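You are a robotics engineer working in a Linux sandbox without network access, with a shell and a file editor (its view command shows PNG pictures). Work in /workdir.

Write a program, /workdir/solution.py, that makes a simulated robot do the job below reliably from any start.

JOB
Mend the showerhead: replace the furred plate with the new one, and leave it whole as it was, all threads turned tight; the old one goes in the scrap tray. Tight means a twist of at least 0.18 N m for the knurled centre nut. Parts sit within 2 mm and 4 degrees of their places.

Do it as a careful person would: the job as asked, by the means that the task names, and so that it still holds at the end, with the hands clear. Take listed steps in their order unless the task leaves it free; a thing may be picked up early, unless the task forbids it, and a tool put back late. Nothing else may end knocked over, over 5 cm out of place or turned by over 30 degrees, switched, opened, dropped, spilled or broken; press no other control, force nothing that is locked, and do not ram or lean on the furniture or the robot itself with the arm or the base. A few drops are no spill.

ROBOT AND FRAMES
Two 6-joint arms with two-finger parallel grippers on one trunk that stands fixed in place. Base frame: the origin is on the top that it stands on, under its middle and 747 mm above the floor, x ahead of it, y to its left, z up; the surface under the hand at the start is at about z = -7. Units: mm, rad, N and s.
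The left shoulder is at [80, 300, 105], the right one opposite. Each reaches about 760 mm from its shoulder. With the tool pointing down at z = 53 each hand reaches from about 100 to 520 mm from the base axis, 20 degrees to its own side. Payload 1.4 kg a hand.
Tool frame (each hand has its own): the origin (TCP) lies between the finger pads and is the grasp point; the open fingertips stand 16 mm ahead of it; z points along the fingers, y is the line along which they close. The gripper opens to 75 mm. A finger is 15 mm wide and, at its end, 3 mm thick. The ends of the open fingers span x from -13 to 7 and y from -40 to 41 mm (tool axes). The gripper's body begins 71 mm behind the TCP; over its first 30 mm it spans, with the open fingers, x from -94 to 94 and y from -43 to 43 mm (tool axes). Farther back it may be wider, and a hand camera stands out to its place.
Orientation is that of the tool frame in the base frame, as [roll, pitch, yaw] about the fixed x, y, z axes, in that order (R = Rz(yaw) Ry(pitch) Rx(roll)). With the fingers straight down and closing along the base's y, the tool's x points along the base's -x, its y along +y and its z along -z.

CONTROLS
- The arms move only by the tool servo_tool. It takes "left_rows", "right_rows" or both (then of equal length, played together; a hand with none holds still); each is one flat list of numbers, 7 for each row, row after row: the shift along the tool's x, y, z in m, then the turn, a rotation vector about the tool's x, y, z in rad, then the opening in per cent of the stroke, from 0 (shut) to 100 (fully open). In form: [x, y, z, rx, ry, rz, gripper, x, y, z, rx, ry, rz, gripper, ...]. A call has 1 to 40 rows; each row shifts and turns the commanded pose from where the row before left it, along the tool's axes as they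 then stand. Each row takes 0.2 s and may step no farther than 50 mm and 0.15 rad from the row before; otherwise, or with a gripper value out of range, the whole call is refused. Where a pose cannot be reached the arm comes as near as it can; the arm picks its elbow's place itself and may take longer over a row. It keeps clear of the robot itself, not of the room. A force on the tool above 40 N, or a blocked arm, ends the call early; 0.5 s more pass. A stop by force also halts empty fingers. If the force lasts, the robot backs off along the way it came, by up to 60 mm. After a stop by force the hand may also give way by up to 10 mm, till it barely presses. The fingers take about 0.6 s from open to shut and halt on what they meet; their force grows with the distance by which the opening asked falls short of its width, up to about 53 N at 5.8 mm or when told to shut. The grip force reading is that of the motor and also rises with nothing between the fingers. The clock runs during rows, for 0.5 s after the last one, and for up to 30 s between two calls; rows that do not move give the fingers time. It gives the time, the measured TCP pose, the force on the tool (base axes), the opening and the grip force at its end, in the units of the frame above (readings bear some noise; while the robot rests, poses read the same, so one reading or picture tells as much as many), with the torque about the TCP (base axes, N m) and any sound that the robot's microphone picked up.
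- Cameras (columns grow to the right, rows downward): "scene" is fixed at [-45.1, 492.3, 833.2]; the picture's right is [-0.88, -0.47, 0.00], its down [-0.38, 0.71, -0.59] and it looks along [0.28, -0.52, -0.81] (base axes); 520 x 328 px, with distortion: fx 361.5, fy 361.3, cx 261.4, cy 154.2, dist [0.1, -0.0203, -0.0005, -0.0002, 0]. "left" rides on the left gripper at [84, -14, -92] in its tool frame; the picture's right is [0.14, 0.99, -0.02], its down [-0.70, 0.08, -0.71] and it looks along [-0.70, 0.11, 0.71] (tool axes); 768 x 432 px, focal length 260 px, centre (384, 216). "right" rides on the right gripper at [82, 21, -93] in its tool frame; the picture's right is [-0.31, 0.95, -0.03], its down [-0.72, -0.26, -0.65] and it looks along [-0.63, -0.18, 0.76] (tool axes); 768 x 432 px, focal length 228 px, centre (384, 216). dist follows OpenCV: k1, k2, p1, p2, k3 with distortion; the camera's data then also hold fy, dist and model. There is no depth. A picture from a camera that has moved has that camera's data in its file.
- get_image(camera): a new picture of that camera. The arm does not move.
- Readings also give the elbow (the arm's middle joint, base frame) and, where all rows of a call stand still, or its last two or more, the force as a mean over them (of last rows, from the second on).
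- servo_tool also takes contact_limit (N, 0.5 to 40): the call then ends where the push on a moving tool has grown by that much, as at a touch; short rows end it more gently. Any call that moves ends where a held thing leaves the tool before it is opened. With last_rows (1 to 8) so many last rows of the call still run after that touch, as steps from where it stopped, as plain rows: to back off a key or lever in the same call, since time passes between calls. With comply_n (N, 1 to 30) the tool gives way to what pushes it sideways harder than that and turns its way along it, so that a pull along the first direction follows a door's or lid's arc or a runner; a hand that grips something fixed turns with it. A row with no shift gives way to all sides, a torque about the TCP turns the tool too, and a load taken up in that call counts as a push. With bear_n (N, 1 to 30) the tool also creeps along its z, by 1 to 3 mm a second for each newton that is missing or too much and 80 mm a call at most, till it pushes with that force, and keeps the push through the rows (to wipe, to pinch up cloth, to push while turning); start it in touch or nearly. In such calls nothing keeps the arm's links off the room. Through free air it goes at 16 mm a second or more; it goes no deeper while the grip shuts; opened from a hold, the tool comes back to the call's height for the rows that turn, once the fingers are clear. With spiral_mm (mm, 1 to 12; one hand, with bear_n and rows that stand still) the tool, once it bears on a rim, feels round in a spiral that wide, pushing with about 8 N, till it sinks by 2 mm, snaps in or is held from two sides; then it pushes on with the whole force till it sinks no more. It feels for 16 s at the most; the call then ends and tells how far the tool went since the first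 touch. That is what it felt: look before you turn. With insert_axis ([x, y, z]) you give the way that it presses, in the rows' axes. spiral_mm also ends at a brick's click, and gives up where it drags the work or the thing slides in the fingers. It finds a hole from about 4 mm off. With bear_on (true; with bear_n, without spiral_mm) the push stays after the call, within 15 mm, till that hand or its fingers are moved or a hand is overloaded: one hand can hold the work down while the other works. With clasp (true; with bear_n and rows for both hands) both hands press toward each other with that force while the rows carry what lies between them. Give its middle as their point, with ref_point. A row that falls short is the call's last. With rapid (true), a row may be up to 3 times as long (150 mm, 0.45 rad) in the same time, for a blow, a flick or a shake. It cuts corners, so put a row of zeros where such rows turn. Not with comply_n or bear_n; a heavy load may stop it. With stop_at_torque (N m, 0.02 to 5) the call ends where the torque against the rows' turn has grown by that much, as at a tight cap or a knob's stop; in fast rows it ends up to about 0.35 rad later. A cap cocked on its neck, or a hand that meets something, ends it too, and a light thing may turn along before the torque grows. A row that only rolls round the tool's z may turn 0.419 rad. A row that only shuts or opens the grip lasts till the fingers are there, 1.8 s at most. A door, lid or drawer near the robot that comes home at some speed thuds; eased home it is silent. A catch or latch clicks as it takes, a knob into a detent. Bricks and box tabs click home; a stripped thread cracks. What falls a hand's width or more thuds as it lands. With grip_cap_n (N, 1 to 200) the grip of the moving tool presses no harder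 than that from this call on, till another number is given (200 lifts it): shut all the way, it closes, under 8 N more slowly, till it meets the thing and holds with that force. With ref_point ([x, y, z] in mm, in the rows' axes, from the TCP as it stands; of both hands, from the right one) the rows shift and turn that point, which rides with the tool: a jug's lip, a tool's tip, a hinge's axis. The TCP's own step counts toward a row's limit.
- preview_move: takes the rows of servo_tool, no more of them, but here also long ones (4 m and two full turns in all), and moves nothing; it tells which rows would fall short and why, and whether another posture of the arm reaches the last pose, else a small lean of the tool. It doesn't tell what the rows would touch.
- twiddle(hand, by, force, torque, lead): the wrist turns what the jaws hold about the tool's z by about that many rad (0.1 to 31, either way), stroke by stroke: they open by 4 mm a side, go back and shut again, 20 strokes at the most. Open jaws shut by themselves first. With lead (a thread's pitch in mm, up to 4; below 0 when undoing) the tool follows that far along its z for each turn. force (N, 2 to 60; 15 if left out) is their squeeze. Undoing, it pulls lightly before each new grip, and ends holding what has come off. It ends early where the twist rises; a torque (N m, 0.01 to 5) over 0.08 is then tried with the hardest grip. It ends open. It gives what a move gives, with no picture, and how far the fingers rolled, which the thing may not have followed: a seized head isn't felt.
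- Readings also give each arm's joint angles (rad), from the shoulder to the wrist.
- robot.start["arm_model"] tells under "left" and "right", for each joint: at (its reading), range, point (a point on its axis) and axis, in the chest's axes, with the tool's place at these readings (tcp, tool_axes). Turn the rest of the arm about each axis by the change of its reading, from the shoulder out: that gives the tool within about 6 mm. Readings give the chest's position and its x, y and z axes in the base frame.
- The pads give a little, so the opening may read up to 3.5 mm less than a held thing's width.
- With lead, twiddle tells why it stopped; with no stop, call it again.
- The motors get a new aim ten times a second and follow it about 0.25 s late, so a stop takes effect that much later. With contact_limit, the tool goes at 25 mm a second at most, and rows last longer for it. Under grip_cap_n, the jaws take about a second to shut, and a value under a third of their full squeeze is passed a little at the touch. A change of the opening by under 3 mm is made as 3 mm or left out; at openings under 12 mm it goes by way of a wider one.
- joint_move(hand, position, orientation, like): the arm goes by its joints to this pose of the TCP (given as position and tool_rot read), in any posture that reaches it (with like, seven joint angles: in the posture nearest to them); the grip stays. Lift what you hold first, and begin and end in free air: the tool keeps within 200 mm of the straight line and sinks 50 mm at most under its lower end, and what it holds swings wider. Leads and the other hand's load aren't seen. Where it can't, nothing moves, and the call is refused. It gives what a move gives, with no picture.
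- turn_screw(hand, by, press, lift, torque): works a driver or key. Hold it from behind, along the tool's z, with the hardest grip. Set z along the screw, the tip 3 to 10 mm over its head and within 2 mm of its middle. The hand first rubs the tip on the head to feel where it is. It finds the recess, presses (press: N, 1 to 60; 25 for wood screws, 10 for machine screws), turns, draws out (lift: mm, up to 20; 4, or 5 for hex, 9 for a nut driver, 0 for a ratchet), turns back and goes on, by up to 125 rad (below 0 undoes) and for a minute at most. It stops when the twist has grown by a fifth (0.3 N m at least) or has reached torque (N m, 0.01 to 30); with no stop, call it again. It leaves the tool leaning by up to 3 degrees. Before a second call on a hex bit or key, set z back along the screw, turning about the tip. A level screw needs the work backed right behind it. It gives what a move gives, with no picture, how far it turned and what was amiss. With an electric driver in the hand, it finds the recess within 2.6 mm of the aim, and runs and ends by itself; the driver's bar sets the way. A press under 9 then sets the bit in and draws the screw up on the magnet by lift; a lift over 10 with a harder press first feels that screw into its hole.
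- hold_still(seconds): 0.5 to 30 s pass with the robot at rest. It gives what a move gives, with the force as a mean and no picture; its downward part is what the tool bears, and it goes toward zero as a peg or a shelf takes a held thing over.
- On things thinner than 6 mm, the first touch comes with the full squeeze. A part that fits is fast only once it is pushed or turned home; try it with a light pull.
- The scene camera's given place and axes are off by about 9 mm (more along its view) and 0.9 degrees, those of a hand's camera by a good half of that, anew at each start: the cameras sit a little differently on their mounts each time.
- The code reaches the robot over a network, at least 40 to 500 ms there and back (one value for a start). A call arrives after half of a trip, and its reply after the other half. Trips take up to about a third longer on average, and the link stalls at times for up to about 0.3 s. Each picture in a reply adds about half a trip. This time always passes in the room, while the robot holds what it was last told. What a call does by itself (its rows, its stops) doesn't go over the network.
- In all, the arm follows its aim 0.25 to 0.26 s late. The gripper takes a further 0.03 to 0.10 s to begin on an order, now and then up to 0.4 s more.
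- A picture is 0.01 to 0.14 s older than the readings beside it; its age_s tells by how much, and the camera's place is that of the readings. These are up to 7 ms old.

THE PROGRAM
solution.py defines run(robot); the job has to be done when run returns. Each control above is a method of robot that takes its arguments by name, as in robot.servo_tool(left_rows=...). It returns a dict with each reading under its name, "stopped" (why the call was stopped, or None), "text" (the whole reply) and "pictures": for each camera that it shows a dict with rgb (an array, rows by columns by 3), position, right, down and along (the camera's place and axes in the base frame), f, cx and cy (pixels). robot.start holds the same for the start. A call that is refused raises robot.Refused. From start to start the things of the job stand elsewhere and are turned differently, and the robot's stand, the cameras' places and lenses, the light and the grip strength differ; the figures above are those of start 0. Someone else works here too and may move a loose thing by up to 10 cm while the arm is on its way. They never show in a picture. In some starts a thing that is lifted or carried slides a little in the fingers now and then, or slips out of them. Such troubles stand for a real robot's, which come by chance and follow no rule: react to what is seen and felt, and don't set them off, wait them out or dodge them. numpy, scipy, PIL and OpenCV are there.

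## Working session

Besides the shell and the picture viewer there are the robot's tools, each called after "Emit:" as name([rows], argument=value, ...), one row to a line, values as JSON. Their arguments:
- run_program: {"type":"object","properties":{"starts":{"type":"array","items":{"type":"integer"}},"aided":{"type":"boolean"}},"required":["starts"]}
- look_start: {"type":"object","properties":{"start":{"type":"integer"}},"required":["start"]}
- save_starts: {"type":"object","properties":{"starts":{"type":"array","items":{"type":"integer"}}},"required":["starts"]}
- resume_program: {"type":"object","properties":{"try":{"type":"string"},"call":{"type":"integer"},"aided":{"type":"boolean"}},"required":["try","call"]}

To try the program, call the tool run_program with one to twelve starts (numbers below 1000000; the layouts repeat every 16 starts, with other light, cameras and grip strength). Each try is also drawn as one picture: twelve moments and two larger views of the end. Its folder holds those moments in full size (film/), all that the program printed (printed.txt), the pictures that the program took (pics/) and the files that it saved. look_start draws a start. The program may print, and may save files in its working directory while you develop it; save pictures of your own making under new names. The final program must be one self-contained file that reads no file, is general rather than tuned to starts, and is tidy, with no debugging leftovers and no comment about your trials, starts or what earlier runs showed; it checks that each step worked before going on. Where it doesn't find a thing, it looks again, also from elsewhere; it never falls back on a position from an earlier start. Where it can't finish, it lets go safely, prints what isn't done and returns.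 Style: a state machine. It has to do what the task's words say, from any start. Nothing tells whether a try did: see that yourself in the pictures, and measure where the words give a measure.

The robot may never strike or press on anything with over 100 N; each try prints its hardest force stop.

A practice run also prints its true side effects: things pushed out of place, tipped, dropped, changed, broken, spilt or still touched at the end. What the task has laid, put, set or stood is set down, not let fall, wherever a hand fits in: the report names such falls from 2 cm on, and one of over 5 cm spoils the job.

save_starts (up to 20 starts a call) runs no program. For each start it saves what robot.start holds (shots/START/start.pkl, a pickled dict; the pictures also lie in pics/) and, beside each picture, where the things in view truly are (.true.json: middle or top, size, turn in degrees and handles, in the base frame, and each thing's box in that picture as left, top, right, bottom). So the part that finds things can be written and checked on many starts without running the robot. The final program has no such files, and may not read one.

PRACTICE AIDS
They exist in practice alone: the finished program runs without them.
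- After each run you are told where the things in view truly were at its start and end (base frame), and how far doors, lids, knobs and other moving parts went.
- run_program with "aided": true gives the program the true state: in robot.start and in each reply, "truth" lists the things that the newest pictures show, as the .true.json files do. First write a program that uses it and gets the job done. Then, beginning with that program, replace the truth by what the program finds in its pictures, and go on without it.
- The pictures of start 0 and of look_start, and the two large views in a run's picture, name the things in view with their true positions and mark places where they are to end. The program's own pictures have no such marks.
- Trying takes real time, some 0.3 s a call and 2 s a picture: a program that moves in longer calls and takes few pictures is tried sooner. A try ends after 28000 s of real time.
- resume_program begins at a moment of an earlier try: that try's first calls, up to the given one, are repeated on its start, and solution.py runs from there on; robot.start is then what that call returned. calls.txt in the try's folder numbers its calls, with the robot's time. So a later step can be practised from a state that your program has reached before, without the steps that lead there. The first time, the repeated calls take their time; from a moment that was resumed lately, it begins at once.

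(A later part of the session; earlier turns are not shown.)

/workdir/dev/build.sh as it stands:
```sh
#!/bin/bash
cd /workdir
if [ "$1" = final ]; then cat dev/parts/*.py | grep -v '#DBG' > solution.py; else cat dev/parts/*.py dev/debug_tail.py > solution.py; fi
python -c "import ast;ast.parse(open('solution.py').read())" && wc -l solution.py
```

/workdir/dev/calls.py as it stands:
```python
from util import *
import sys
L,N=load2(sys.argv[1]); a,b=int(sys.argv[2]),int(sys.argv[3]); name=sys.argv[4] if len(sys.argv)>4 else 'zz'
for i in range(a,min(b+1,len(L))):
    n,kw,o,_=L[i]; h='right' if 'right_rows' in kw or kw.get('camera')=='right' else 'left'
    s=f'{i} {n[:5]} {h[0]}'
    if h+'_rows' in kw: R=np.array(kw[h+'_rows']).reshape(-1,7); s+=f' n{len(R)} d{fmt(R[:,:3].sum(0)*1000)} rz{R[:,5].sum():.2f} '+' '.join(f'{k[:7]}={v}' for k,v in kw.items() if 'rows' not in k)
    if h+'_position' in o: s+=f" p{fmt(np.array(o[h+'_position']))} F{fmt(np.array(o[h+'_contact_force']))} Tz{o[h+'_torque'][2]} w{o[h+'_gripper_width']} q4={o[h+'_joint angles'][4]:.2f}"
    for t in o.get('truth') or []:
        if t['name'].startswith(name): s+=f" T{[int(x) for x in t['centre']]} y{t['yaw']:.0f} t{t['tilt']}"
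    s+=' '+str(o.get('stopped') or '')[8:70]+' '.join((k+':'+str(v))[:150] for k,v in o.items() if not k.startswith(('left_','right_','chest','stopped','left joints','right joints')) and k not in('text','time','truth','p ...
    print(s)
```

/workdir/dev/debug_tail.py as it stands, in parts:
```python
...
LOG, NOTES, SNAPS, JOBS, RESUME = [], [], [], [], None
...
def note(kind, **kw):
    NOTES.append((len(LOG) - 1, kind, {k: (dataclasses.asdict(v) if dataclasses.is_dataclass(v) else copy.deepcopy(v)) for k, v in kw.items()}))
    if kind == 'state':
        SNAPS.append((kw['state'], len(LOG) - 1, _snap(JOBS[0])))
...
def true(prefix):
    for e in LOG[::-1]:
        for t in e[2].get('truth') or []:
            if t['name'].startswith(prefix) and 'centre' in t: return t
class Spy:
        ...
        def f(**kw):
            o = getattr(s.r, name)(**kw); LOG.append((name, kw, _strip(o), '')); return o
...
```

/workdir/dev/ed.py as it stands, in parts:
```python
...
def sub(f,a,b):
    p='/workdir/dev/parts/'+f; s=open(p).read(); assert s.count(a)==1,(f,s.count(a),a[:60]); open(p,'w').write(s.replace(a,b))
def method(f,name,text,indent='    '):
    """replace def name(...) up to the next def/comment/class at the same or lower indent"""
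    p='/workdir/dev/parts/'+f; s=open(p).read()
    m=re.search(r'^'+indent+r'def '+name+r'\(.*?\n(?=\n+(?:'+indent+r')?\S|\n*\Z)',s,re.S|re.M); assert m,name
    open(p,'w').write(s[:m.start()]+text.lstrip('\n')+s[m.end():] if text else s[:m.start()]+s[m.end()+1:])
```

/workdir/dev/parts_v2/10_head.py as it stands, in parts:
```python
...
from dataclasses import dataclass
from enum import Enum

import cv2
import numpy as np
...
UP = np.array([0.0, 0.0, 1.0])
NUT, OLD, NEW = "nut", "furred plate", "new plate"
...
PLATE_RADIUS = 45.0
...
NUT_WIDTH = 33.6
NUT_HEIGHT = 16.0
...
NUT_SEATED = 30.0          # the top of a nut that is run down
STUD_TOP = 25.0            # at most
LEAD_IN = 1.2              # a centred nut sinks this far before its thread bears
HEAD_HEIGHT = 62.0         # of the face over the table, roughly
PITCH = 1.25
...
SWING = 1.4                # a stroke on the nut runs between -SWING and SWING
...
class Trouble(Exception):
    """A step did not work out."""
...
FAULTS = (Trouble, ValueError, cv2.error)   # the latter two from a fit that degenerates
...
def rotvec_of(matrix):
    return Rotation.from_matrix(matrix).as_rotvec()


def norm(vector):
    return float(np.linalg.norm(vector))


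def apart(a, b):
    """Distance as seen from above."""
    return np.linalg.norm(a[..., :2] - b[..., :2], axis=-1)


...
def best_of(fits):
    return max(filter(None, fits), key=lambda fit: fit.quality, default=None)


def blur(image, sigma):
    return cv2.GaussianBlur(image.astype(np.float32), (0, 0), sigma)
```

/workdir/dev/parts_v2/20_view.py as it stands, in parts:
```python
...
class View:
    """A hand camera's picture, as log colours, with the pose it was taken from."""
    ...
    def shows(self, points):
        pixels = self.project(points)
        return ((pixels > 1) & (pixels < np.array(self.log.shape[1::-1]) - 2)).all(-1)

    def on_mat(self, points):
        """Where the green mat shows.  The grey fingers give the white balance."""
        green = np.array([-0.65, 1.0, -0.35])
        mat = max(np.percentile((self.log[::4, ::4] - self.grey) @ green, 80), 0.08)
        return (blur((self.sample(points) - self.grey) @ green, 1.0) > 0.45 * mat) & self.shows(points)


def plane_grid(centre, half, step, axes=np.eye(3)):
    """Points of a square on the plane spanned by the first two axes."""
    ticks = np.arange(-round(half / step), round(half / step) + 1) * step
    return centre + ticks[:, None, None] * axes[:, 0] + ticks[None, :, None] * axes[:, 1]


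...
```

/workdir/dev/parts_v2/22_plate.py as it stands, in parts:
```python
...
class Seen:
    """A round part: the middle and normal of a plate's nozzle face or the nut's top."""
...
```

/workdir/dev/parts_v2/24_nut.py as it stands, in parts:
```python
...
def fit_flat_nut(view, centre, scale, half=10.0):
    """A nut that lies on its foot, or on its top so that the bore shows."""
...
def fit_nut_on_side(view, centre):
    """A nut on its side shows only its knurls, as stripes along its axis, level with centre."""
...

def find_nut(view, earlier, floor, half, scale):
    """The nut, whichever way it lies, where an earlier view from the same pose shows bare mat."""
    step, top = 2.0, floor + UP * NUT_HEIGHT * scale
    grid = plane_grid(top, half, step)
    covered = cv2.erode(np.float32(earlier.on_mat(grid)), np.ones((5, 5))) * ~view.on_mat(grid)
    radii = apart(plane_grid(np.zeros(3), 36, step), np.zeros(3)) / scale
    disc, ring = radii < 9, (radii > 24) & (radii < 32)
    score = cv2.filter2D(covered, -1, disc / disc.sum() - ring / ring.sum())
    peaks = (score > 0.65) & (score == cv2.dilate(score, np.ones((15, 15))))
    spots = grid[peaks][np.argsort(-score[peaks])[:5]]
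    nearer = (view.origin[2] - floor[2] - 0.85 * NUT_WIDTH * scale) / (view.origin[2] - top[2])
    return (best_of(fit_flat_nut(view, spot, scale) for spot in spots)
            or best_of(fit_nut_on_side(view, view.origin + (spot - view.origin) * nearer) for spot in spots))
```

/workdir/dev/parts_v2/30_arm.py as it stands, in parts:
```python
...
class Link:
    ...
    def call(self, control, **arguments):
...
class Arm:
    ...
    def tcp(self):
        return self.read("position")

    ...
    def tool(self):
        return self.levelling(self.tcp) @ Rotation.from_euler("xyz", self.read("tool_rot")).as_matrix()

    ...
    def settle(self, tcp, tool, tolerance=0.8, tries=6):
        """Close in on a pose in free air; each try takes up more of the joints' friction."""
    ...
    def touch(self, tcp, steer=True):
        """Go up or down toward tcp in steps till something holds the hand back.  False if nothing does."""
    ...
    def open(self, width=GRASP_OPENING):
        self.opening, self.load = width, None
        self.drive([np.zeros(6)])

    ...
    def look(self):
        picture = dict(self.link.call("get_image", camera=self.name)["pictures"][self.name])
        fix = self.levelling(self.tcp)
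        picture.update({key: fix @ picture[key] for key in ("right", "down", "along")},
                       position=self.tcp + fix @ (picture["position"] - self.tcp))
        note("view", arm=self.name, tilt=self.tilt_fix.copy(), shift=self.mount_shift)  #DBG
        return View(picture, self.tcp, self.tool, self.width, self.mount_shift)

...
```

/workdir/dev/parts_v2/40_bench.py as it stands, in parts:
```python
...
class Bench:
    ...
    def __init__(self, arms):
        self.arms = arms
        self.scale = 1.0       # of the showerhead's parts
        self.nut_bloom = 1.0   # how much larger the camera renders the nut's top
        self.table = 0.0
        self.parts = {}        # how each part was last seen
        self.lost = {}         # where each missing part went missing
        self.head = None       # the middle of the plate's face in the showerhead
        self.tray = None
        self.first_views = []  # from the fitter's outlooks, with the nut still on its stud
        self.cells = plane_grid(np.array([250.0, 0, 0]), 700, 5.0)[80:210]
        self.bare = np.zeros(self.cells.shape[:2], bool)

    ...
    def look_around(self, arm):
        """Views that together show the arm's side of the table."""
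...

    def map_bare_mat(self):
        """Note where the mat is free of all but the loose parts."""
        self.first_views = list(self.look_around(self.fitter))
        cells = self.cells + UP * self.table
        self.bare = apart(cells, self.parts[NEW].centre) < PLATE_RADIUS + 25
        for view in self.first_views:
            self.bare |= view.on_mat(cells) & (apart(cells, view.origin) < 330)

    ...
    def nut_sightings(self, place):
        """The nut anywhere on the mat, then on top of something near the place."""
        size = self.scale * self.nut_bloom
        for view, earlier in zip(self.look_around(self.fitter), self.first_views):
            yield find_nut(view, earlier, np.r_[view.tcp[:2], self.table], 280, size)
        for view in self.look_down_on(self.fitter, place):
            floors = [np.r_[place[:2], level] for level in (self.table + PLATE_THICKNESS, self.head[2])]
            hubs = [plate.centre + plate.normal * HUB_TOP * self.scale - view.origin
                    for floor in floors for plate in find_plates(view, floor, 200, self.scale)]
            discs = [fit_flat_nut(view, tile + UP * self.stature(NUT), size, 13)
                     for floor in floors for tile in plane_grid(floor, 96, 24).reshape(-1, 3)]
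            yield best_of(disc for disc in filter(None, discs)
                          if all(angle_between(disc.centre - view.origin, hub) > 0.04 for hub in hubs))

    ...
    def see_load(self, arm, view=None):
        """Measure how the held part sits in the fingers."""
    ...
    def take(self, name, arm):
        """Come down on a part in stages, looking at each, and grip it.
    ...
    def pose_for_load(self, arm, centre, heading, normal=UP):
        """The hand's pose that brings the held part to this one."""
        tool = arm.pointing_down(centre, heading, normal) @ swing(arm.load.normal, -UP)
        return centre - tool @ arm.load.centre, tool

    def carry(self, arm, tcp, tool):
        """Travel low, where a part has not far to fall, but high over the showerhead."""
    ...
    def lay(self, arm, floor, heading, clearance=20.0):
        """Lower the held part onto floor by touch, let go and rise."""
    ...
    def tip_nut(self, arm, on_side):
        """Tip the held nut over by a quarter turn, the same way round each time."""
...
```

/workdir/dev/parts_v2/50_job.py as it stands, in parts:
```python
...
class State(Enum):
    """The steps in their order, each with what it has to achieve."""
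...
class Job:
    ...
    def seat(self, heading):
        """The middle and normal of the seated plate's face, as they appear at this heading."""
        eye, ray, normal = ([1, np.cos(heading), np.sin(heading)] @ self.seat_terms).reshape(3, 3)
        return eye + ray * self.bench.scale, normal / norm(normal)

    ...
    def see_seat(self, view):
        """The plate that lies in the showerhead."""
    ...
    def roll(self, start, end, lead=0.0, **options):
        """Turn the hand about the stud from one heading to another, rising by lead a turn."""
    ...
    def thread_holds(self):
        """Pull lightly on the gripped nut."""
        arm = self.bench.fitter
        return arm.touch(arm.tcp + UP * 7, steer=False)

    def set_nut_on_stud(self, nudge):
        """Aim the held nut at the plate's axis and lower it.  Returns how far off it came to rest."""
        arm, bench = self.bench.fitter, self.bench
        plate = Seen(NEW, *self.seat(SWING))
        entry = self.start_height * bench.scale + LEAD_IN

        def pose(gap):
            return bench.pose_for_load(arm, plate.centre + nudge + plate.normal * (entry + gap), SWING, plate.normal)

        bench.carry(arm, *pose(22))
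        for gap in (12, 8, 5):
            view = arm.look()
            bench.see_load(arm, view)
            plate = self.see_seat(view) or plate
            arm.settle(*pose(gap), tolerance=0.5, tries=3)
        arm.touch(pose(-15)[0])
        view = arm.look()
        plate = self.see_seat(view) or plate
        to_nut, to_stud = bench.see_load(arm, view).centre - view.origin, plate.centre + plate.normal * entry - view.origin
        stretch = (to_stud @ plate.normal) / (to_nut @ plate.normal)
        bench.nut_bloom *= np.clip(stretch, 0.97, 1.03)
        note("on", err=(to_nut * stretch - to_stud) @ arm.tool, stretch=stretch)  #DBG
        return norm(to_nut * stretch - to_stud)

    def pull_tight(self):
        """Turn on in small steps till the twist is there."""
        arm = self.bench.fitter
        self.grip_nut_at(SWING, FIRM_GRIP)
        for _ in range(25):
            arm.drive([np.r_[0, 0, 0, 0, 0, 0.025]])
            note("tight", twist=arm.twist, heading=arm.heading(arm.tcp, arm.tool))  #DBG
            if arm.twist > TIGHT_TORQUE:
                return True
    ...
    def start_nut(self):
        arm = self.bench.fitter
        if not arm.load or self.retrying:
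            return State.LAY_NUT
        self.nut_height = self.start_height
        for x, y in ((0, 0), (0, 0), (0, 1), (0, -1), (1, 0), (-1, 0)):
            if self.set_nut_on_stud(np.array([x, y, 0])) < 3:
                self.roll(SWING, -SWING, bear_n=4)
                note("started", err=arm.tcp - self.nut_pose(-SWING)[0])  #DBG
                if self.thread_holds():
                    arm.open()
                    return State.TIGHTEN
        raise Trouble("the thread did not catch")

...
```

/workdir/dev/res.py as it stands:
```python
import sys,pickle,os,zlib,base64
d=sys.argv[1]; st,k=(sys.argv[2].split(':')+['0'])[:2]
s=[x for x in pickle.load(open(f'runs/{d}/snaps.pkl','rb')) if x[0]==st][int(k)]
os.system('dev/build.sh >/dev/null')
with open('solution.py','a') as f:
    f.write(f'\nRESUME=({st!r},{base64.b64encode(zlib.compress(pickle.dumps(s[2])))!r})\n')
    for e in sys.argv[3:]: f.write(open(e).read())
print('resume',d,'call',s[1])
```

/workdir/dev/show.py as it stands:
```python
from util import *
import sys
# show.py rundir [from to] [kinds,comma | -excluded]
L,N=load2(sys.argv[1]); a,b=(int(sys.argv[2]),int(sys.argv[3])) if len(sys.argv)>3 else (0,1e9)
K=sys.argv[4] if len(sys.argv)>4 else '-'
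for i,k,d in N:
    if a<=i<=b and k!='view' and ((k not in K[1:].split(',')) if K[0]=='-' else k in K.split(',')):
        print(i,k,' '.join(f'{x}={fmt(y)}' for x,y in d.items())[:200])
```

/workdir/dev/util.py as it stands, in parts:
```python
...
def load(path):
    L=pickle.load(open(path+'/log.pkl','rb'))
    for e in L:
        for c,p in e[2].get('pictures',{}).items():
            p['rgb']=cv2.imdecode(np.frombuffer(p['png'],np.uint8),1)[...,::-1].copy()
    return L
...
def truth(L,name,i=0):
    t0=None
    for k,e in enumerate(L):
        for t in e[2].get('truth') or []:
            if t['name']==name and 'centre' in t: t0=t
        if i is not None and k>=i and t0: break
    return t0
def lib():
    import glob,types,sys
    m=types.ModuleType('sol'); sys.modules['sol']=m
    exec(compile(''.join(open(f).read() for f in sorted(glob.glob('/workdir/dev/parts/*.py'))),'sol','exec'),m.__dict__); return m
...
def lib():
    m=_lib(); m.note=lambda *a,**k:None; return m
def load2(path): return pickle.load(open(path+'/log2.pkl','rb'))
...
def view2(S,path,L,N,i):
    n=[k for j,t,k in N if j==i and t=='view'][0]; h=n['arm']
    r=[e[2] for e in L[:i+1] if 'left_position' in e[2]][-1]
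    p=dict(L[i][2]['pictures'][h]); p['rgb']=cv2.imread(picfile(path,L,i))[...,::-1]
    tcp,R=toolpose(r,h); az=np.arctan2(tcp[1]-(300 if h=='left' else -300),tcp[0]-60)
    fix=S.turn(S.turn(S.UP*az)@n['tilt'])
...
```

```bash
cd /workdir && cd dev && python - <<'E'
from ed import *
sub('10_head.py','''STUD_TOP = 25.0            # at most
LEAD_IN = 1.2              # a centred nut sinks this far before its thread bears
''','''NUT_PERCHED = 39.0         # the top of a nut that rests off centre on the stud's end
STUD_TOP = 25.0            # at most
''')
method('50_job.py','set_nut_on_stud','''
    def set_nut_on_stud(self, nudge):
        """Aim the held nut at the plate's axis and lower it.  True if it sank onto the thread."""
        arm, bench = self.bench.fitter, self.bench
        plate = Seen(NEW, *self.seat(SWING))

        def on_axis(height):
            return plate.centre + plate.normal * height * bench.scale

        def pose(gap):
            return bench.pose_for_load(arm, on_axis(NUT_PERCHED + gap) + nudge, SWING, plate.normal)

        bench.carry(arm, *pose(22))
        for gap in (12, 8, 4):
            view = arm.look()
            bench.see_load(arm, view)
            plate = self.see_seat(view) or plate
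            arm.settle(*pose(gap), tolerance=0.5, tries=3)
        arm.touch(pose(-15)[0])
        view = arm.look()
        plate = self.see_seat(view) or plate
        ray = bench.see_load(arm, view).centre - view.origin
        sunk, perched = ((on_axis(height) - view.origin) @ plate.normal / (ray @ plate.normal)
                         for height in (self.start_height, NUT_PERCHED))
        note("on", err=(view.origin + ray * sunk - on_axis(self.start_height)) @ arm.tool, sunk=sunk, perched=perched)  #DBG
        if abs(sunk - 1) < 0.022 and norm(view.origin + ray * sunk - on_axis(self.start_height)) < 2:
            return True
        if abs(perched - 1) > 0.05:
            raise Trouble("the nut sits askew in the fingers")
        bench.nut_bloom *= np.sqrt(perched)
        return False
''')
sub('50_job.py','if self.set_nut_on_stud(np.array([x, y, 0])) < 3:','if self.set_nut_on_stud(np.array([x, y, 0])):')
E
cd /workdir && cat > dev/x_phase.py <<'E'
def experiment(job):
    arm, bench = job.bench.fitter, job.bench
    job.nut_height = job.start_height
    spot = np.r_[bench.parts[NUT].centre[:2], bench.table]
    bench.take(NUT, arm)
    for k in range(4):
        bench.carry(arm, *bench.pose_for_load(arm, spot + UP * 40, 1.25))
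        bench.lay(arm, spot, 1.25)
        bench.take(NUT, arm)
        for t in range(4):
            ok = job.set_nut_on_stud(np.zeros(3)); T = true('knu'); n = [x for x in NOTES if x[1] == 'on'][-1][2]
            print(k, ok, T['centre'], T['yaw'], np.round(n['err'], 1), round(n['sunk'], 3))
            if ok: break
        job.roll(SWING, SWING - 0.7, bear_n=4)
        held = job.thread_holds(); print('  short', held, true('knu')['centre'], true('knu')['yaw'])
        if held:
            job.roll(SWING - 0.7, SWING + 0.3); print('  back', job.thread_holds())
E
python dev/res.py 025_start139 TAKE_NUT dev/x_phase.py && python dev/smoke.py 0 | head -1
```

```text
resume 025_start139 call 311
undefined set()
```

Emit:
resume_program(try="025_start139", call=311, aided=true)

```text
start 139: the program ran to its end; ended at 798 s after 288 calls; force stops 0; side effects: sh nut is still touched; picture: runs/026_start139/film.png
truly, at the start (base frame, mm): new plate middle [250.0, 211.0, 2.0], turned -3.0 degrees; knurled centre nut middle [371.0, 72.0, 73.0], turned 90.0 degrees; furred plate middle [371.0, 72.0, 55.0], turned -100.0 degrees; scrap tray middle [264.0, -253.0, 6.0], turned -126.0 degrees; leaflet middle [580.0, -28.0, 130.0], turned -104.0 degrees; polishing cloth middle [614.0, -533.0, 3.0], turned -106.0 degrees
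truly, at the end (base frame, mm): new plate middle [371.0, 73.0, 55.0], turned 68.0 degrees; knurled centre nut middle [370.0, 72.0, 86.0], turned 147.0 degrees; furred plate middle [267.0, -266.0, 6.0], turned 91.0 degrees; leaflet middle [580.0, -28.0, 130.0], turned -104.0 degrees; scrap tray middle [264.0, -253.0, 6.0], turned -126.0 degrees; polishing cloth middle [614.0, -533.0, 3.0], turned -106.0 degrees
0 True [371.0, 72.0, 79.0] -82.0 [-0.1 -0.7 -0. ] 1.005
  short True [371.0, 72.0, 79.0] -122.0
  back False
1 True [371.0, 72.0, 79.0] -10.0 [-0.1 -0.8  0. ] 0.999
  short True [371.0, 72.0, 79.0] -49.0
  back False
2 True [371.0, 72.0, 79.0] 58.0 [-0.1 -0.7  0. ] 1.006
  short True [371.0, 72.0, 79.0] 20.0
  back False
3 True [371.0, 72.0, 79.0] 131.0 [-0.1 -0.6 -0. ] 1.002
  short True [371.0, 72.0, 79.0] 91.0
  back False
```

```bash
cd /workdir && cat > dev/x_drop.py <<'E'
def until(job, stop, limit=12):
    for _ in range(limit):
        if job.state in stop and job.bench.holder: return True
        note('state', state=job.state.name)
        try:
            job.state = getattr(job, job.state.name.lower())(); job.retrying = False
        except FAULTS as fault:
            print('   ', len(LOG), job.state.name, str(fault)[:60]); note('trouble', text=str(fault)); job.retrying = True
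            if isinstance(fault, Loss): job.bench.lost[fault.name] = fault.place
    return False
def T(p):
    t = true(p); return t['centre'], t['tilt']
def drop(job, point, heading=SWING):
    bench = job.bench; arm = bench.holder; name = arm.load.name
    bench.carry(arm, *bench.pose_for_load(arm, point, heading))
    arm.settle(*bench.pose_for_load(arm, point, heading), tries=2)
    arm.open(); bench.lost[name] = arm.tcp
    arm.link.call('hold_still', seconds=3); arm.look()
def nut_drops(job, offsets):
    bench = job.bench
    until(job, [State.START_NUT])
    for off in offsets:
        drop(job, bench.head + off); print(len(LOG), off, T('knu'))
        job.state = State.TAKE_NUT
        ok = until(job, [State.START_NUT], 7); print('  ->', ok, T('knu'))
        if not ok: return
E
cat > dev/x_a.py <<'E'
def experiment(job):
    bench = job.bench; arm = bench.fitter
    until(job, [State.START_NUT])
    bench.tip_nut(arm, False); arm.look(); print(T('knu'))
    job.state = State.TAKE_NUT
    print(until(job, [State.START_NUT]), T('knu'), len(LOG))
    nut_drops(job, [(0, 0, 60), (-30, 0, 55), (0, 20, 55), (0, 50, 50), (-40, 70, 45)])
E
python dev/res.py 025_start139 TAKE_NUT dev/x_drop.py dev/x_a.py && python dev/smoke.py 0 | head -1
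```

```text
resume 025_start139 call 311
undefined set()
```

Emit:
resume_program(try="025_start139", call=311, aided=true)

```text
start 139: the program ran to its end; ended at 1418 s after 676 calls; force stops 0; side effects: sh nut is still touched; picture: runs/027_start139/film.png
truly, at the start (base frame, mm): new plate middle [250.0, 211.0, 2.0], turned -3.0 degrees; knurled centre nut middle [371.0, 72.0, 73.0], turned 90.0 degrees; furred plate middle [371.0, 72.0, 55.0], turned -100.0 degrees; scrap tray middle [264.0, -253.0, 6.0], turned -126.0 degrees; leaflet middle [580.0, -28.0, 130.0], turned -104.0 degrees; polishing cloth middle [614.0, -533.0, 3.0], turned -106.0 degrees
truly, at the end (base frame, mm): new plate middle [371.0, 73.0, 55.0], turned 68.0 degrees; knurled centre nut middle [300.0, 183.0, 0.0], turned -3.0 degrees; furred plate middle [267.0, -266.0, 6.0], turned 91.0 degrees; scrap tray middle [264.0, -253.0, 6.0], turned -126.0 degrees; leaflet middle [580.0, -28.0, 130.0], turned -104.0 degrees; polishing cloth middle [614.0, -533.0, 3.0], turned -106.0 degrees
([335.0, 300.0, 9.0], 90)
    60 TAKE_NUT the nut is not where it was
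    123 TAKE_NUT the nut is not where it was
    143 TAKE_NUT the nut does not lie as it was last seen
True ([329.0, 316.0, 0.0], 0) 266
271 (0, 0, 60) ([388.0, 110.0, 61.0], 180)
  -> True ([336.0, 315.0, 0.0], 0)
425 (-30, 0, 55) ([343.0, 74.0, 60.0], 2)
  -> True ([343.0, 72.0, 60.0], 2)
472 (0, 20, 55) ([365.0, 110.0, 61.0], 177)
  -> True ([330.0, 321.0, 0.0], 0)
613 (0, 50, 50) ([371.0, 175.0, 0.0], 0)
  -> True ([371.0, 175.0, 0.0], 0)
654 (-40, 70, 45) ([300.0, 183.0, 0.0], 0)
  -> True ([300.0, 183.0, 0.0], 0)
```

```bash
cd /workdir; python dev/show.py runs/027_start139 50 680 search,see,trouble,grip | cut -c1-120; python dev/calls.py runs/027_start139 112 143 knu | grep get_i | cut -c1-100
```

```text
59 see name=nut seen=None near=[249.2 373.2 5.4]
59 trouble text=the nut is not where it was
69 search seen=None
71 search seen={nut [328.9 298.2 18.6] [0.01 1.00 0.00] 0.507}
74 see name=nut seen={nut [334.6 299.3 18.6] [0.02 1.00 0.00] 0.598} near=[328.9 298.2 18.6]
79 see name=nut seen={nut [337.9 298.8 18.6] [0.23 0.97 0.00] 0.695} near=[334.6 299.3 18.6]
86 see name=nut seen={nut [335.0 301.2 18.6] [0.07 1.00 0.00] 0.715} near=[337.9 298.8 18.6]
93 grip name=nut width=32.2 force=22
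118 search seen={nut [325.9 317.7 10.9] [-0.00 -0.00 -1.00] 0.845}
122 see name=nut seen=None near=[325.9 317.7 10.9]
122 trouble text=the nut is not where it was
132 search seen={nut [288.6 377.9 31.6] [0.00 0.00 1.00] 0.853}
136 see name=nut seen={nut [296.2 376.0 24.4] [0.00 0.00 1.00] 0.802} near=[288.6 377.9 31.6]
142 see name=nut seen={nut [305.0 379.3 8.0] [-0.00 -0.00 -1.00] 0.816} near=[296.2 376.0 24.4]
142 trouble text=the nut does not lie as it was last seen
146 see name=nut seen={nut [306.1 380.2 6.5] [-0.00 -0.00 -1.00] 0.814} near=[305.0 379.3 8.0]
151 see name=nut seen={nut [306.5 379.5 5.2] [-0.00 -0.00 -1.00] 0.863} near=[306.1 380.2 6.5]
154 see name=nut seen={nut [305.9 379.6 5.2] [-0.00 -0.00 -1.00] 0.805} near=[306.5 379.5 5.2]
156 grip name=nut width=30.8 force=22
185 grip name=nut width=30.4 force=45
207 search seen={nut [311.5 307.7 18.6] [0.22 0.97 0.00] 0.536}
210 see name=nut seen={nut [325.6 301.7 18.6] [0.23 0.97 0.00] 0.647} near=[311.5 307.7 18.6]
217 see name=nut seen={nut [328.6 300.5 18.6] [0.19 0.98 0.00] 0.752} near=[325.6 301.7 18.6]
224 see name=nut seen={nut [326.6 301.9 18.6] [0.10 0.99 0.00] 0.796} near=[328.6 300.5 18.6]
228 grip name=nut width=30.8 force=22
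253 search seen={nut [315.7 321.9 15.9] [0.00 0.00 1.00] 0.796}
257 see name=nut seen={nut [326.5 317.1 9.8] [0.00 0.00 1.00] 0.78} near=[315.7 321.9 15.9]
260 see name=nut seen={nut [328.7 317.1 6.4] [0.00 0.00 1.00] 0.778} near=[326.5 317.1 9.8]
263 see name=nut seen={nut [329.2 317.2 5.1] [0.00 0.00 1.00] 0.804} near=[328.7 317.1 6.4]
265 grip name=nut width=30.8 force=22
280 search seen=None
282 search seen=None
284 search seen=None
286 search seen=None
288 search seen=None
290 search seen=None
292 search seen={nut [387.2 106.8 70.3] [-0.00 -0.00 -1.00] 0.803}
295 see name=nut seen={nut [387.0 108.5 65.7] [-0.00 -0.00 -1.00] 0.908} near=[387.2 106.8 70.3]
297 see name=nut seen={nut [387.6 109.2 65.7] [-0.00 -0.00 -1.00] 0.921} near=[387.0 108.5 65.7]
304 see name=nut seen={nut [386.5 107.9 65.2] [-0.00 -0.00 -1.00] 0.915} near=[387.6 109.2 65.7]
310 grip name=nut width=30.4 force=22
337 grip name=nut width=30.4 force=45
360 search seen={nut [318.6 306.7 18.6] [0.29 0.96 0.00] 0.501}
363 see name=nut seen={nut [332.9 299.9 18.6] [0.24 0.97 0.00] 0.609} near=[318.6 306.7 18.6]
365 see name=nut seen={nut [335.5 299.1 18.6] [0.22 0.97 0.00] 0.747} near=[332.9 299.9 18.6]
372 see name=nut seen={nut [334.6 300.8 18.6] [0.10 0.99 0.00] 0.781} near=[335.5 299.1 18.6]
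378 grip name=nut width=30.8 force=22
404 search seen={nut [321.9 318.9 16.2] [0.00 0.00 1.00] 0.789}
408 see name=nut seen={nut [333.5 313.9 10.3] [0.00 0.00 1.00] 0.79} near=[321.9 318.9 16.2]
410 see name=nut seen={nut [336.2 313.5 5.8] [0.00 0.00 1.00] 0.797} near=[333.5 313.9 10.3]
416 see name=nut seen={nut [335.8 314.6 5.0] [0.00 0.00 1.00] 0.777} near=[336.2 313.5 5.8]
418 grip name=nut width=31.5 force=22
434 search seen=None
436 search seen=None
438 search seen=None
440 search seen=None
442 search seen=None
444 search seen=None
446 search seen={nut [340.4 71.7 71.0] [0.00 0.00 1.00] 0.612}
449 see name=nut seen={nut [342.2 71.9 65.9] [0.00 0.00 1.00] 0.759} near=[340.4 71.7 71.0]
452 see name=nut seen={nut [342.4 72.0 66.5] [0.00 0.00 1.00] 0.767} near=[342.2 71.9 65.9]
458 see name=nut seen={nut [343.1 71.1 65.0] [0.00 0.00 1.00] 0.702} near=[342.4 72.0 66.5]
465 grip name=nut width=30.4 force=22
481 search seen=None
483 search seen=None
485 search seen=None
487 search seen=None
489 search seen=None
491 search seen=None
493 search seen={nut [358.4 109.1 81.6] [0.00 0.00 1.00] 0.671}
496 see name=nut seen={nut [361.9 112.4 79.6] [0.00 0.00 1.00] 0.708} near=[358.4 109.1 81.6]
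499 see name=nut seen={nut [365.4 107.2 67.4] [-0.00 -0.00 -1.00] 0.766} near=[361.9 112.4 79.6]
502 see name=nut seen={nut [365.6 104.4 64.6] [-0.00 -0.00 -1.00] 0.801} near=[365.4 107.2 67.4]
510 grip name=nut width=31.1 force=22
531 grip name=nut width=31.1 force=45
554 search seen={nut [312.3 309.3 18.6] [0.24 0.97 0.00] 0.532}
557 see name=nut seen={nut [325.6 303.0 18.6] [0.21 0.98 0.00] 0.624} near=[312.3 309.3 18.6]
564 see name=nut seen={nut [328.6 303.1 18.6] [0.18 0.98 0.00] 0.745} near=[325.6 303.0 18.6]
567 see name=nut seen={nut [327.4 303.4 18.6] [0.06 1.00 0.00] 0.775} near=[328.6 303.1 18.6]
569 grip name=nut width=31.5 force=22
595 search seen={nut [316.9 324.9 16.0] [0.00 0.00 1.00] 0.805}
599 see name=nut seen={nut [327.7 321.1 10.1] [0.00 0.00 1.00] 0.811} near=[316.9 324.9 16.0]
602 see name=nut seen={nut [330.1 320.8 6.4] [0.00 0.00 1.00] 0.802} near=[327.7 321.1 10.1]
604 see name=nut seen={nut [330.6 320.5 5.0] [0.00 0.00 1.00] 0.867} near=[330.1 320.8 6.4]
606 grip name=nut width=30.8 force=22
622 search seen={nut [356.1 184.1 7.9] [0.00 0.00 1.00] 0.67}
626 see name=nut seen={nut [369.8 173.9 8.0] [0.00 0.00 1.00] 0.648} near=[356.1 184.1 7.9]
633 see name=nut seen={nut [370.7 172.5 7.2] [0.00 0.00 1.00] 0.795} near=[369.8 173.9 8.0]
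640 see name=nut seen={nut [371.1 172.2 6.2] [0.00 0.00 1.00] 0.821} near=[370.7 172.5 7.2]
647 grip name=nut width=31.1 force=22
663 search seen=None
665 search seen={nut [290.6 188.0 20.0] [0.00 0.00 1.00] 0.792}
669 see name=nut seen={nut [297.3 181.5 10.8] [0.00 0.00 1.00] 0.801} near=[290.6 188.0 20.0]
672 see name=nut seen={nut [298.7 180.3 6.7] [0.00 0.00 1.00] 0.78} near=[297.3 181.5 10.8]
674 see name=nut seen={nut [298.5 180.2 6.1] [0.00 0.00 1.00] 0.791} near=[298.7 180.3 6.7]
676 grip name=nut width=31.1 force=22
112 get_i l T[337, 312, 0] y95 t180 
115 get_i l T[337, 312, 0] y95 t180 
118 get_i l T[337, 312, 0] y95 t180 
122 get_i l T[307, 377, 0] y98 t180 
126 get_i l T[307, 377, 0] y98 t180 
129 get_i l T[307, 377, 0] y98 t180 
132 get_i l T[307, 377, 0] y98 t180 
136 get_i l T[307, 377, 0] y98 t180 
142 get_i l T[307, 377, 0] y98 t180 
```

```bash
cd /workdir && cat > dev/t_blob.py <<'E'
from util import *
import sys
S=lib()
def firsts(d):
    s=pickle.load(open(d+'/snaps.pkl','rb'))[-1][2][1]; V=[]
    for _,v in s['first_views'][1]:
        o=S.View.__new__(S.View); vars(o).update(v); o.log=np.log(cv2.imdecode(np.frombuffer(o.jpg,np.uint8),1).astype(np.float32)+8); V.append(o)
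    return V,s['table'][1],s['scale'][1]
for d in sys.argv[1:]:
    d='runs/'+d; L,N=load2(d); V,table,scale=firsts(d); TS=[];FS=[]
    first=min([j for j,t,k in N if t=='state' and k['state'] not in('PREPARE','SURVEY','MEASURE')])
    for i in [j for j,t,k in N if t=='view' and j>first]:
        v=view2(S,d,L,N,i)
        for n,e in enumerate(V):
            if S.norm(v.tcp-e.tcp)<20 and S.norm(S.rotvec_of(v.tool@e.tool.T))<.15 and v.width<5:
                top=np.r_[v.tcp[:2],table+16*scale]; grid=S.plane_grid(top,280,2.)
                covered=cv2.erode(np.float32(e.on_mat(grid)),np.ones((5,5)))*~v.on_mat(grid)
                radii=S.apart(S.plane_grid(np.zeros(3),36,2.),np.zeros(3))/scale
                disc,ring=radii<9,(radii>24)&(radii<32)
                score=cv2.filter2D(covered,-1,disc/disc.sum()-ring/ring.sum())
                pk=(score>.6)&(score==cv2.dilate(score,np.ones((15,15))))
                T=truth(L,'knurled centre nut',i)
                for p,s in zip(grid[pk],score[pk]):
                    if S.apart(p,np.array(T['centre']))<45: TS.append(round(float(s),2))
                    else: FS.append((n,round(float(s),2),int(p[0]),int(p[1])))
    print(d,'true',TS,'false',sorted(set(FS),key=lambda f:-f[1])[:8])
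E
python dev/t_blob.py 027_start139 025_start137
```

```text
runs/027_start139 true [1.0, 1.0, 1.0, 1.0, 1.0, 1.0, 1.0, 1.0, 1.0, 1.0, 1.0, 1.0, 1.0, 1.0, 1.0, 1.0, 1.0, 1.0, 1.0, 1.0, 1.0, 1.0, 1.0, 1.0, 1.0, 1.0, 1.0, 1.0, 1.0, 1.0, 1.0, 1.0, 1.0, 1.0, 1.0, 1.0, 1.0, 1.0, 1.0, 1.0, 1.0, 1.0, 1.0, 1.0, 1.0, 1.0, 1.0, 1.0, 1.0, 1.0, 1.0, 1.0, 1.0, 1.0, 1.0, 1.0, 1.0, 1.0, 1.0, 1.0, 1.0, 1.0, 1.0, 1.0, 1.0, 1.0, 1.0, 1.0, 1.0, 1.0, 1.0, 1.0, 1.0, 1.0, 1.0, 1.0, 1.0, 1.0, 1.0, 1.0, 1.0, 1.0, 1.0, 1.0, 1.0, 1.0, 1.0, 1.0, 1.0, 1.0, 1.0, 1.0, 1.0, 1.0, 1.0, 1.0, 1.0, 1.0, 1.0, 1.0, 1.0, 1.0, 1.0, 1.0, 1.0, 1.0, 1.0, 1.0, 1.0, 1.0, 1.0, 1.0, 1.0, 1.0, 1.0, 1.0, 1.0, 1.0, 1.0, 1.0, 1.0, 1.0, 1.0, 1.0, 1.0, 1.0, 1.0, 1.0, 1.0, 1.0, 1.0, 1.0, 1.0, 1.0, 1.0, 1.0, 1.0, 1.0, 1.0, 1.0, 1.0, 1.0, 1.0, 1.0, 1.0, 1.0, 1.0, 1.0, 1.0, 1.0, 1.0, 1.0, 1.0, 1.0, 1.0, 1.0, 1.0, 1.0, 1.0, 1.0, 1.0, 1.0, 1.0, 1.0, 1.0, 1.0, 1.0, 1.0, 1.0, 1.0, 1.0, 1.0, 1.0, 1.0, 1.0, 1.0, 1.0, 1.0, 1.0, 1.0, 1.0, 1.0, 1.0, 1.0, 1.0, 1.0, 1.0, 1.0, 1.0, 1.0, 1.0, 1.0, 1.0, 1.0, 1.0, 1.0, 1.0, 1.0, 1.0, 1.0, 1.0, 1.0, 1.0, 1.0, 1.0, 1.0, 1.0, 1.0, 1.0, 1.0, 1.0, 1.0, 1.0, 1.0, 1.0, 1.0, 1.0, 1.0, 1.0, 1.0, 1.0, 1.0, 1.0, 1.0, 1.0, 1.0, 1.0, 1.0, 1.0, 1.0, 1.0, 1.0, 1.0, 1.0, 1.0, 1.0, 1.0, 1.0, 1.0, 1.0, 1.0, 1.0, 1.0, 1.0, 1.0, 1.0, 1.0, 1.0, 1.0, 1.0, 1.0, 1.0, 1.0, 1.0, 1.0, 1.0, 1.0, 1.0, 1.0, 1.0, 1.0, 1.0, 1.0, 1.0, 1.0, 1.0, 1.0, 1.0, 1.0, 1.0, 1.0, 1.0, 1.0, 1.0, 1.0, 1.0, 1.0, 1.0, 1.0, 1.0, 1.0, 1.0, 1.0, 1.0, 1.0, 1.0] false [(1, 0.66, 457, 70), (1, 0.66, 459, 72), (1, 0.66, 457, 72), (1, 0.66, 459, 70)]
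runs/025_start137 true [1.0, 1.0, 1.0, 1.0, 1.0, 1.0, 1.0, 1.0, 1.0, 1.0, 1.0, 1.0, 1.0, 1.0, 1.0, 1.0, 1.0, 1.0, 1.0, 1.0, 1.0, 1.0, 1.0, 1.0, 1.0, 1.0, 1.0, 1.0, 1.0, 1.0] false []
```

```bash
cd /workdir/dev && python - <<'E'
from ed import *
method('24_nut.py','find_nut','''
def find_nut(view, was_free, floor, half, scale):
    """The nut, whichever way it lies, as a spot that covers mat that was free."""
    step, top = 2.0, floor + UP * NUT_HEIGHT * scale
    grid = plane_grid(top, half, step)
    covered = cv2.erode(np.float32(was_free(grid) & view.shows(grid)), np.ones((5, 5))) * ~view.on_mat(grid)
    radii = apart(plane_grid(np.zeros(3), 36, step), np.zeros(3)) / scale
    disc, ring = radii < 9, (radii > 24) & (radii < 32)
    score = blur(cv2.filter2D(covered, -1, disc / disc.sum() - ring / ring.sum()), 1.0)
    peaks = (score > 0.62) & (score == cv2.dilate(score, np.ones((15, 15))))
    spots = grid[peaks][np.argsort(-score[peaks])[:5]]
    nearer = (view.origin[2] - floor[2] - 0.85 * NUT_WIDTH * scale) / (view.origin[2] - top[2])
    crests = view.origin + (spots - view.origin) * nearer
    glimpse = Seen(NUT, crests[0], np.array([1.0, 0, 0])) if score.max() > 0.85 else None
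    return (best_of(fit_flat_nut(view, spot, scale) for spot in spots)
            or best_of(fit_nut_on_side(view, crest) for crest in crests) or glimpse)
''','')
sub('40_bench.py','''        for view, earlier in zip(self.look_around(self.fitter), self.first_views):
            yield find_nut(view, earlier, np.r_[view.tcp[:2], self.table], 280, size)
''','''        for view, earlier in zip(self.look_around(self.fitter), self.first_views):
            yield find_nut(view, partial(self.free_in, earlier), np.r_[view.tcp[:2], self.table], 280, size)
''')
method('40_bench.py','map_bare_mat','''
    def free_in(self, view, points):
        """Where one of the first views shows the mat free of all but the new plate."""
        return view.on_mat(points) | (apart(points, self.first_place) < PLATE_RADIUS + 25)

    def map_bare_mat(self):
        self.first_views, self.first_place = list(self.look_around(self.fitter)), self.parts[NEW].centre
        cells = self.cells + UP * self.table
        for view in self.first_views:
            self.bare |= self.free_in(view, cells) & (apart(cells, view.origin) < 330)
''')
sub('40_bench.py','''with the nut still on its stud
''','''with the nut still on its stud
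        self.first_place = None  # of the new plate
''')
sub('10_head.py','from enum import Enum\n','from enum import Enum\nfrom functools import partial\n')
E
cd /workdir && cat >> dev/x_drop.py <<'E'
def plate_drops(job, points, take, stop, p):
    bench = job.bench
    until(job, [stop])
    for point in points:
        drop(job, point); print(len(LOG), np.round(point - bench.head), T(p))
        job.state = take
        ok = until(job, [stop], 6); print('  ->', ok, T(p))
        if not ok: return
        a = bench.holder; a.settle(a.tcp + UP * 30, a.tool, tries=1)
        try: s = bench.see_load(a); print('  load', np.round(a.load.centre), np.round(a.load.normal, 2))
        except Trouble as t: print(t)
E
cat > dev/x_a.py <<'E'
def experiment(job):
    h = job.bench.head
    plate_drops(job, [h + o for o in [(0, 0, 48), (-6, 5, 48), (-20, 20, 48), (-40, 40, 48), (-55, 55, 31)]], State.TAKE_NEW, State.FIT_NEW, 'new')
E
python dev/res.py 025_start139 TAKE_NEW dev/x_drop.py dev/x_a.py && python dev/smoke.py 0 | head -1
```

```text
resume 025_start139 call 267
undefined set()
```

Emit:
resume_program(try="025_start139", call=267, aided=true)

```text
start 139: the program ran to its end; ended at 1007 s after 267 calls; force stops 0; side effects: none; picture: runs/028_start139/film.png
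truly, at the start (base frame, mm): new plate middle [250.0, 211.0, 2.0], turned -3.0 degrees; knurled centre nut middle [371.0, 72.0, 73.0], turned 90.0 degrees; furred plate middle [371.0, 72.0, 55.0], turned -100.0 degrees; scrap tray middle [264.0, -253.0, 6.0], turned -126.0 degrees; leaflet middle [580.0, -28.0, 130.0], turned -104.0 degrees; polishing cloth middle [614.0, -533.0, 3.0], turned -106.0 degrees
truly, at the end (base frame, mm): 
25 [ 0.  0. 48.] ([371.0, 72.0, 55.0], 0)
  -> True ([370.0, 72.0, 93.0], 1)
  load [ 0.  0. 19.] [-0. -0. -1.]
50 [-6.  5. 48.] ([362.0, 79.0, 79.0], 36)
  -> True ([340.0, 95.0, 103.0], 34)
  load [-1.  1. 24.] [-0.03 -0.03 -1.  ]
75 [-20.  20.  48.] ([272.0, 188.0, 12.0], 175)
    108 TAKE_NEW the new plate is nowhere to be seen
    140 TAKE_NEW the new plate is nowhere to be seen
    172 TAKE_NEW the new plate is nowhere to be seen
    204 TAKE_NEW the new plate is nowhere to be seen
    236 TAKE_NEW the new plate is nowhere to be seen
    268 TAKE_NEW the new plate is nowhere to be seen
  -> False ([272.0, 188.0, 12.0], 175)
```

```bash
cd /workdir && dev/build.sh && python dev/smoke.py 100
```

```text
1522 solution.py
undefined set()
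replayed 101
```

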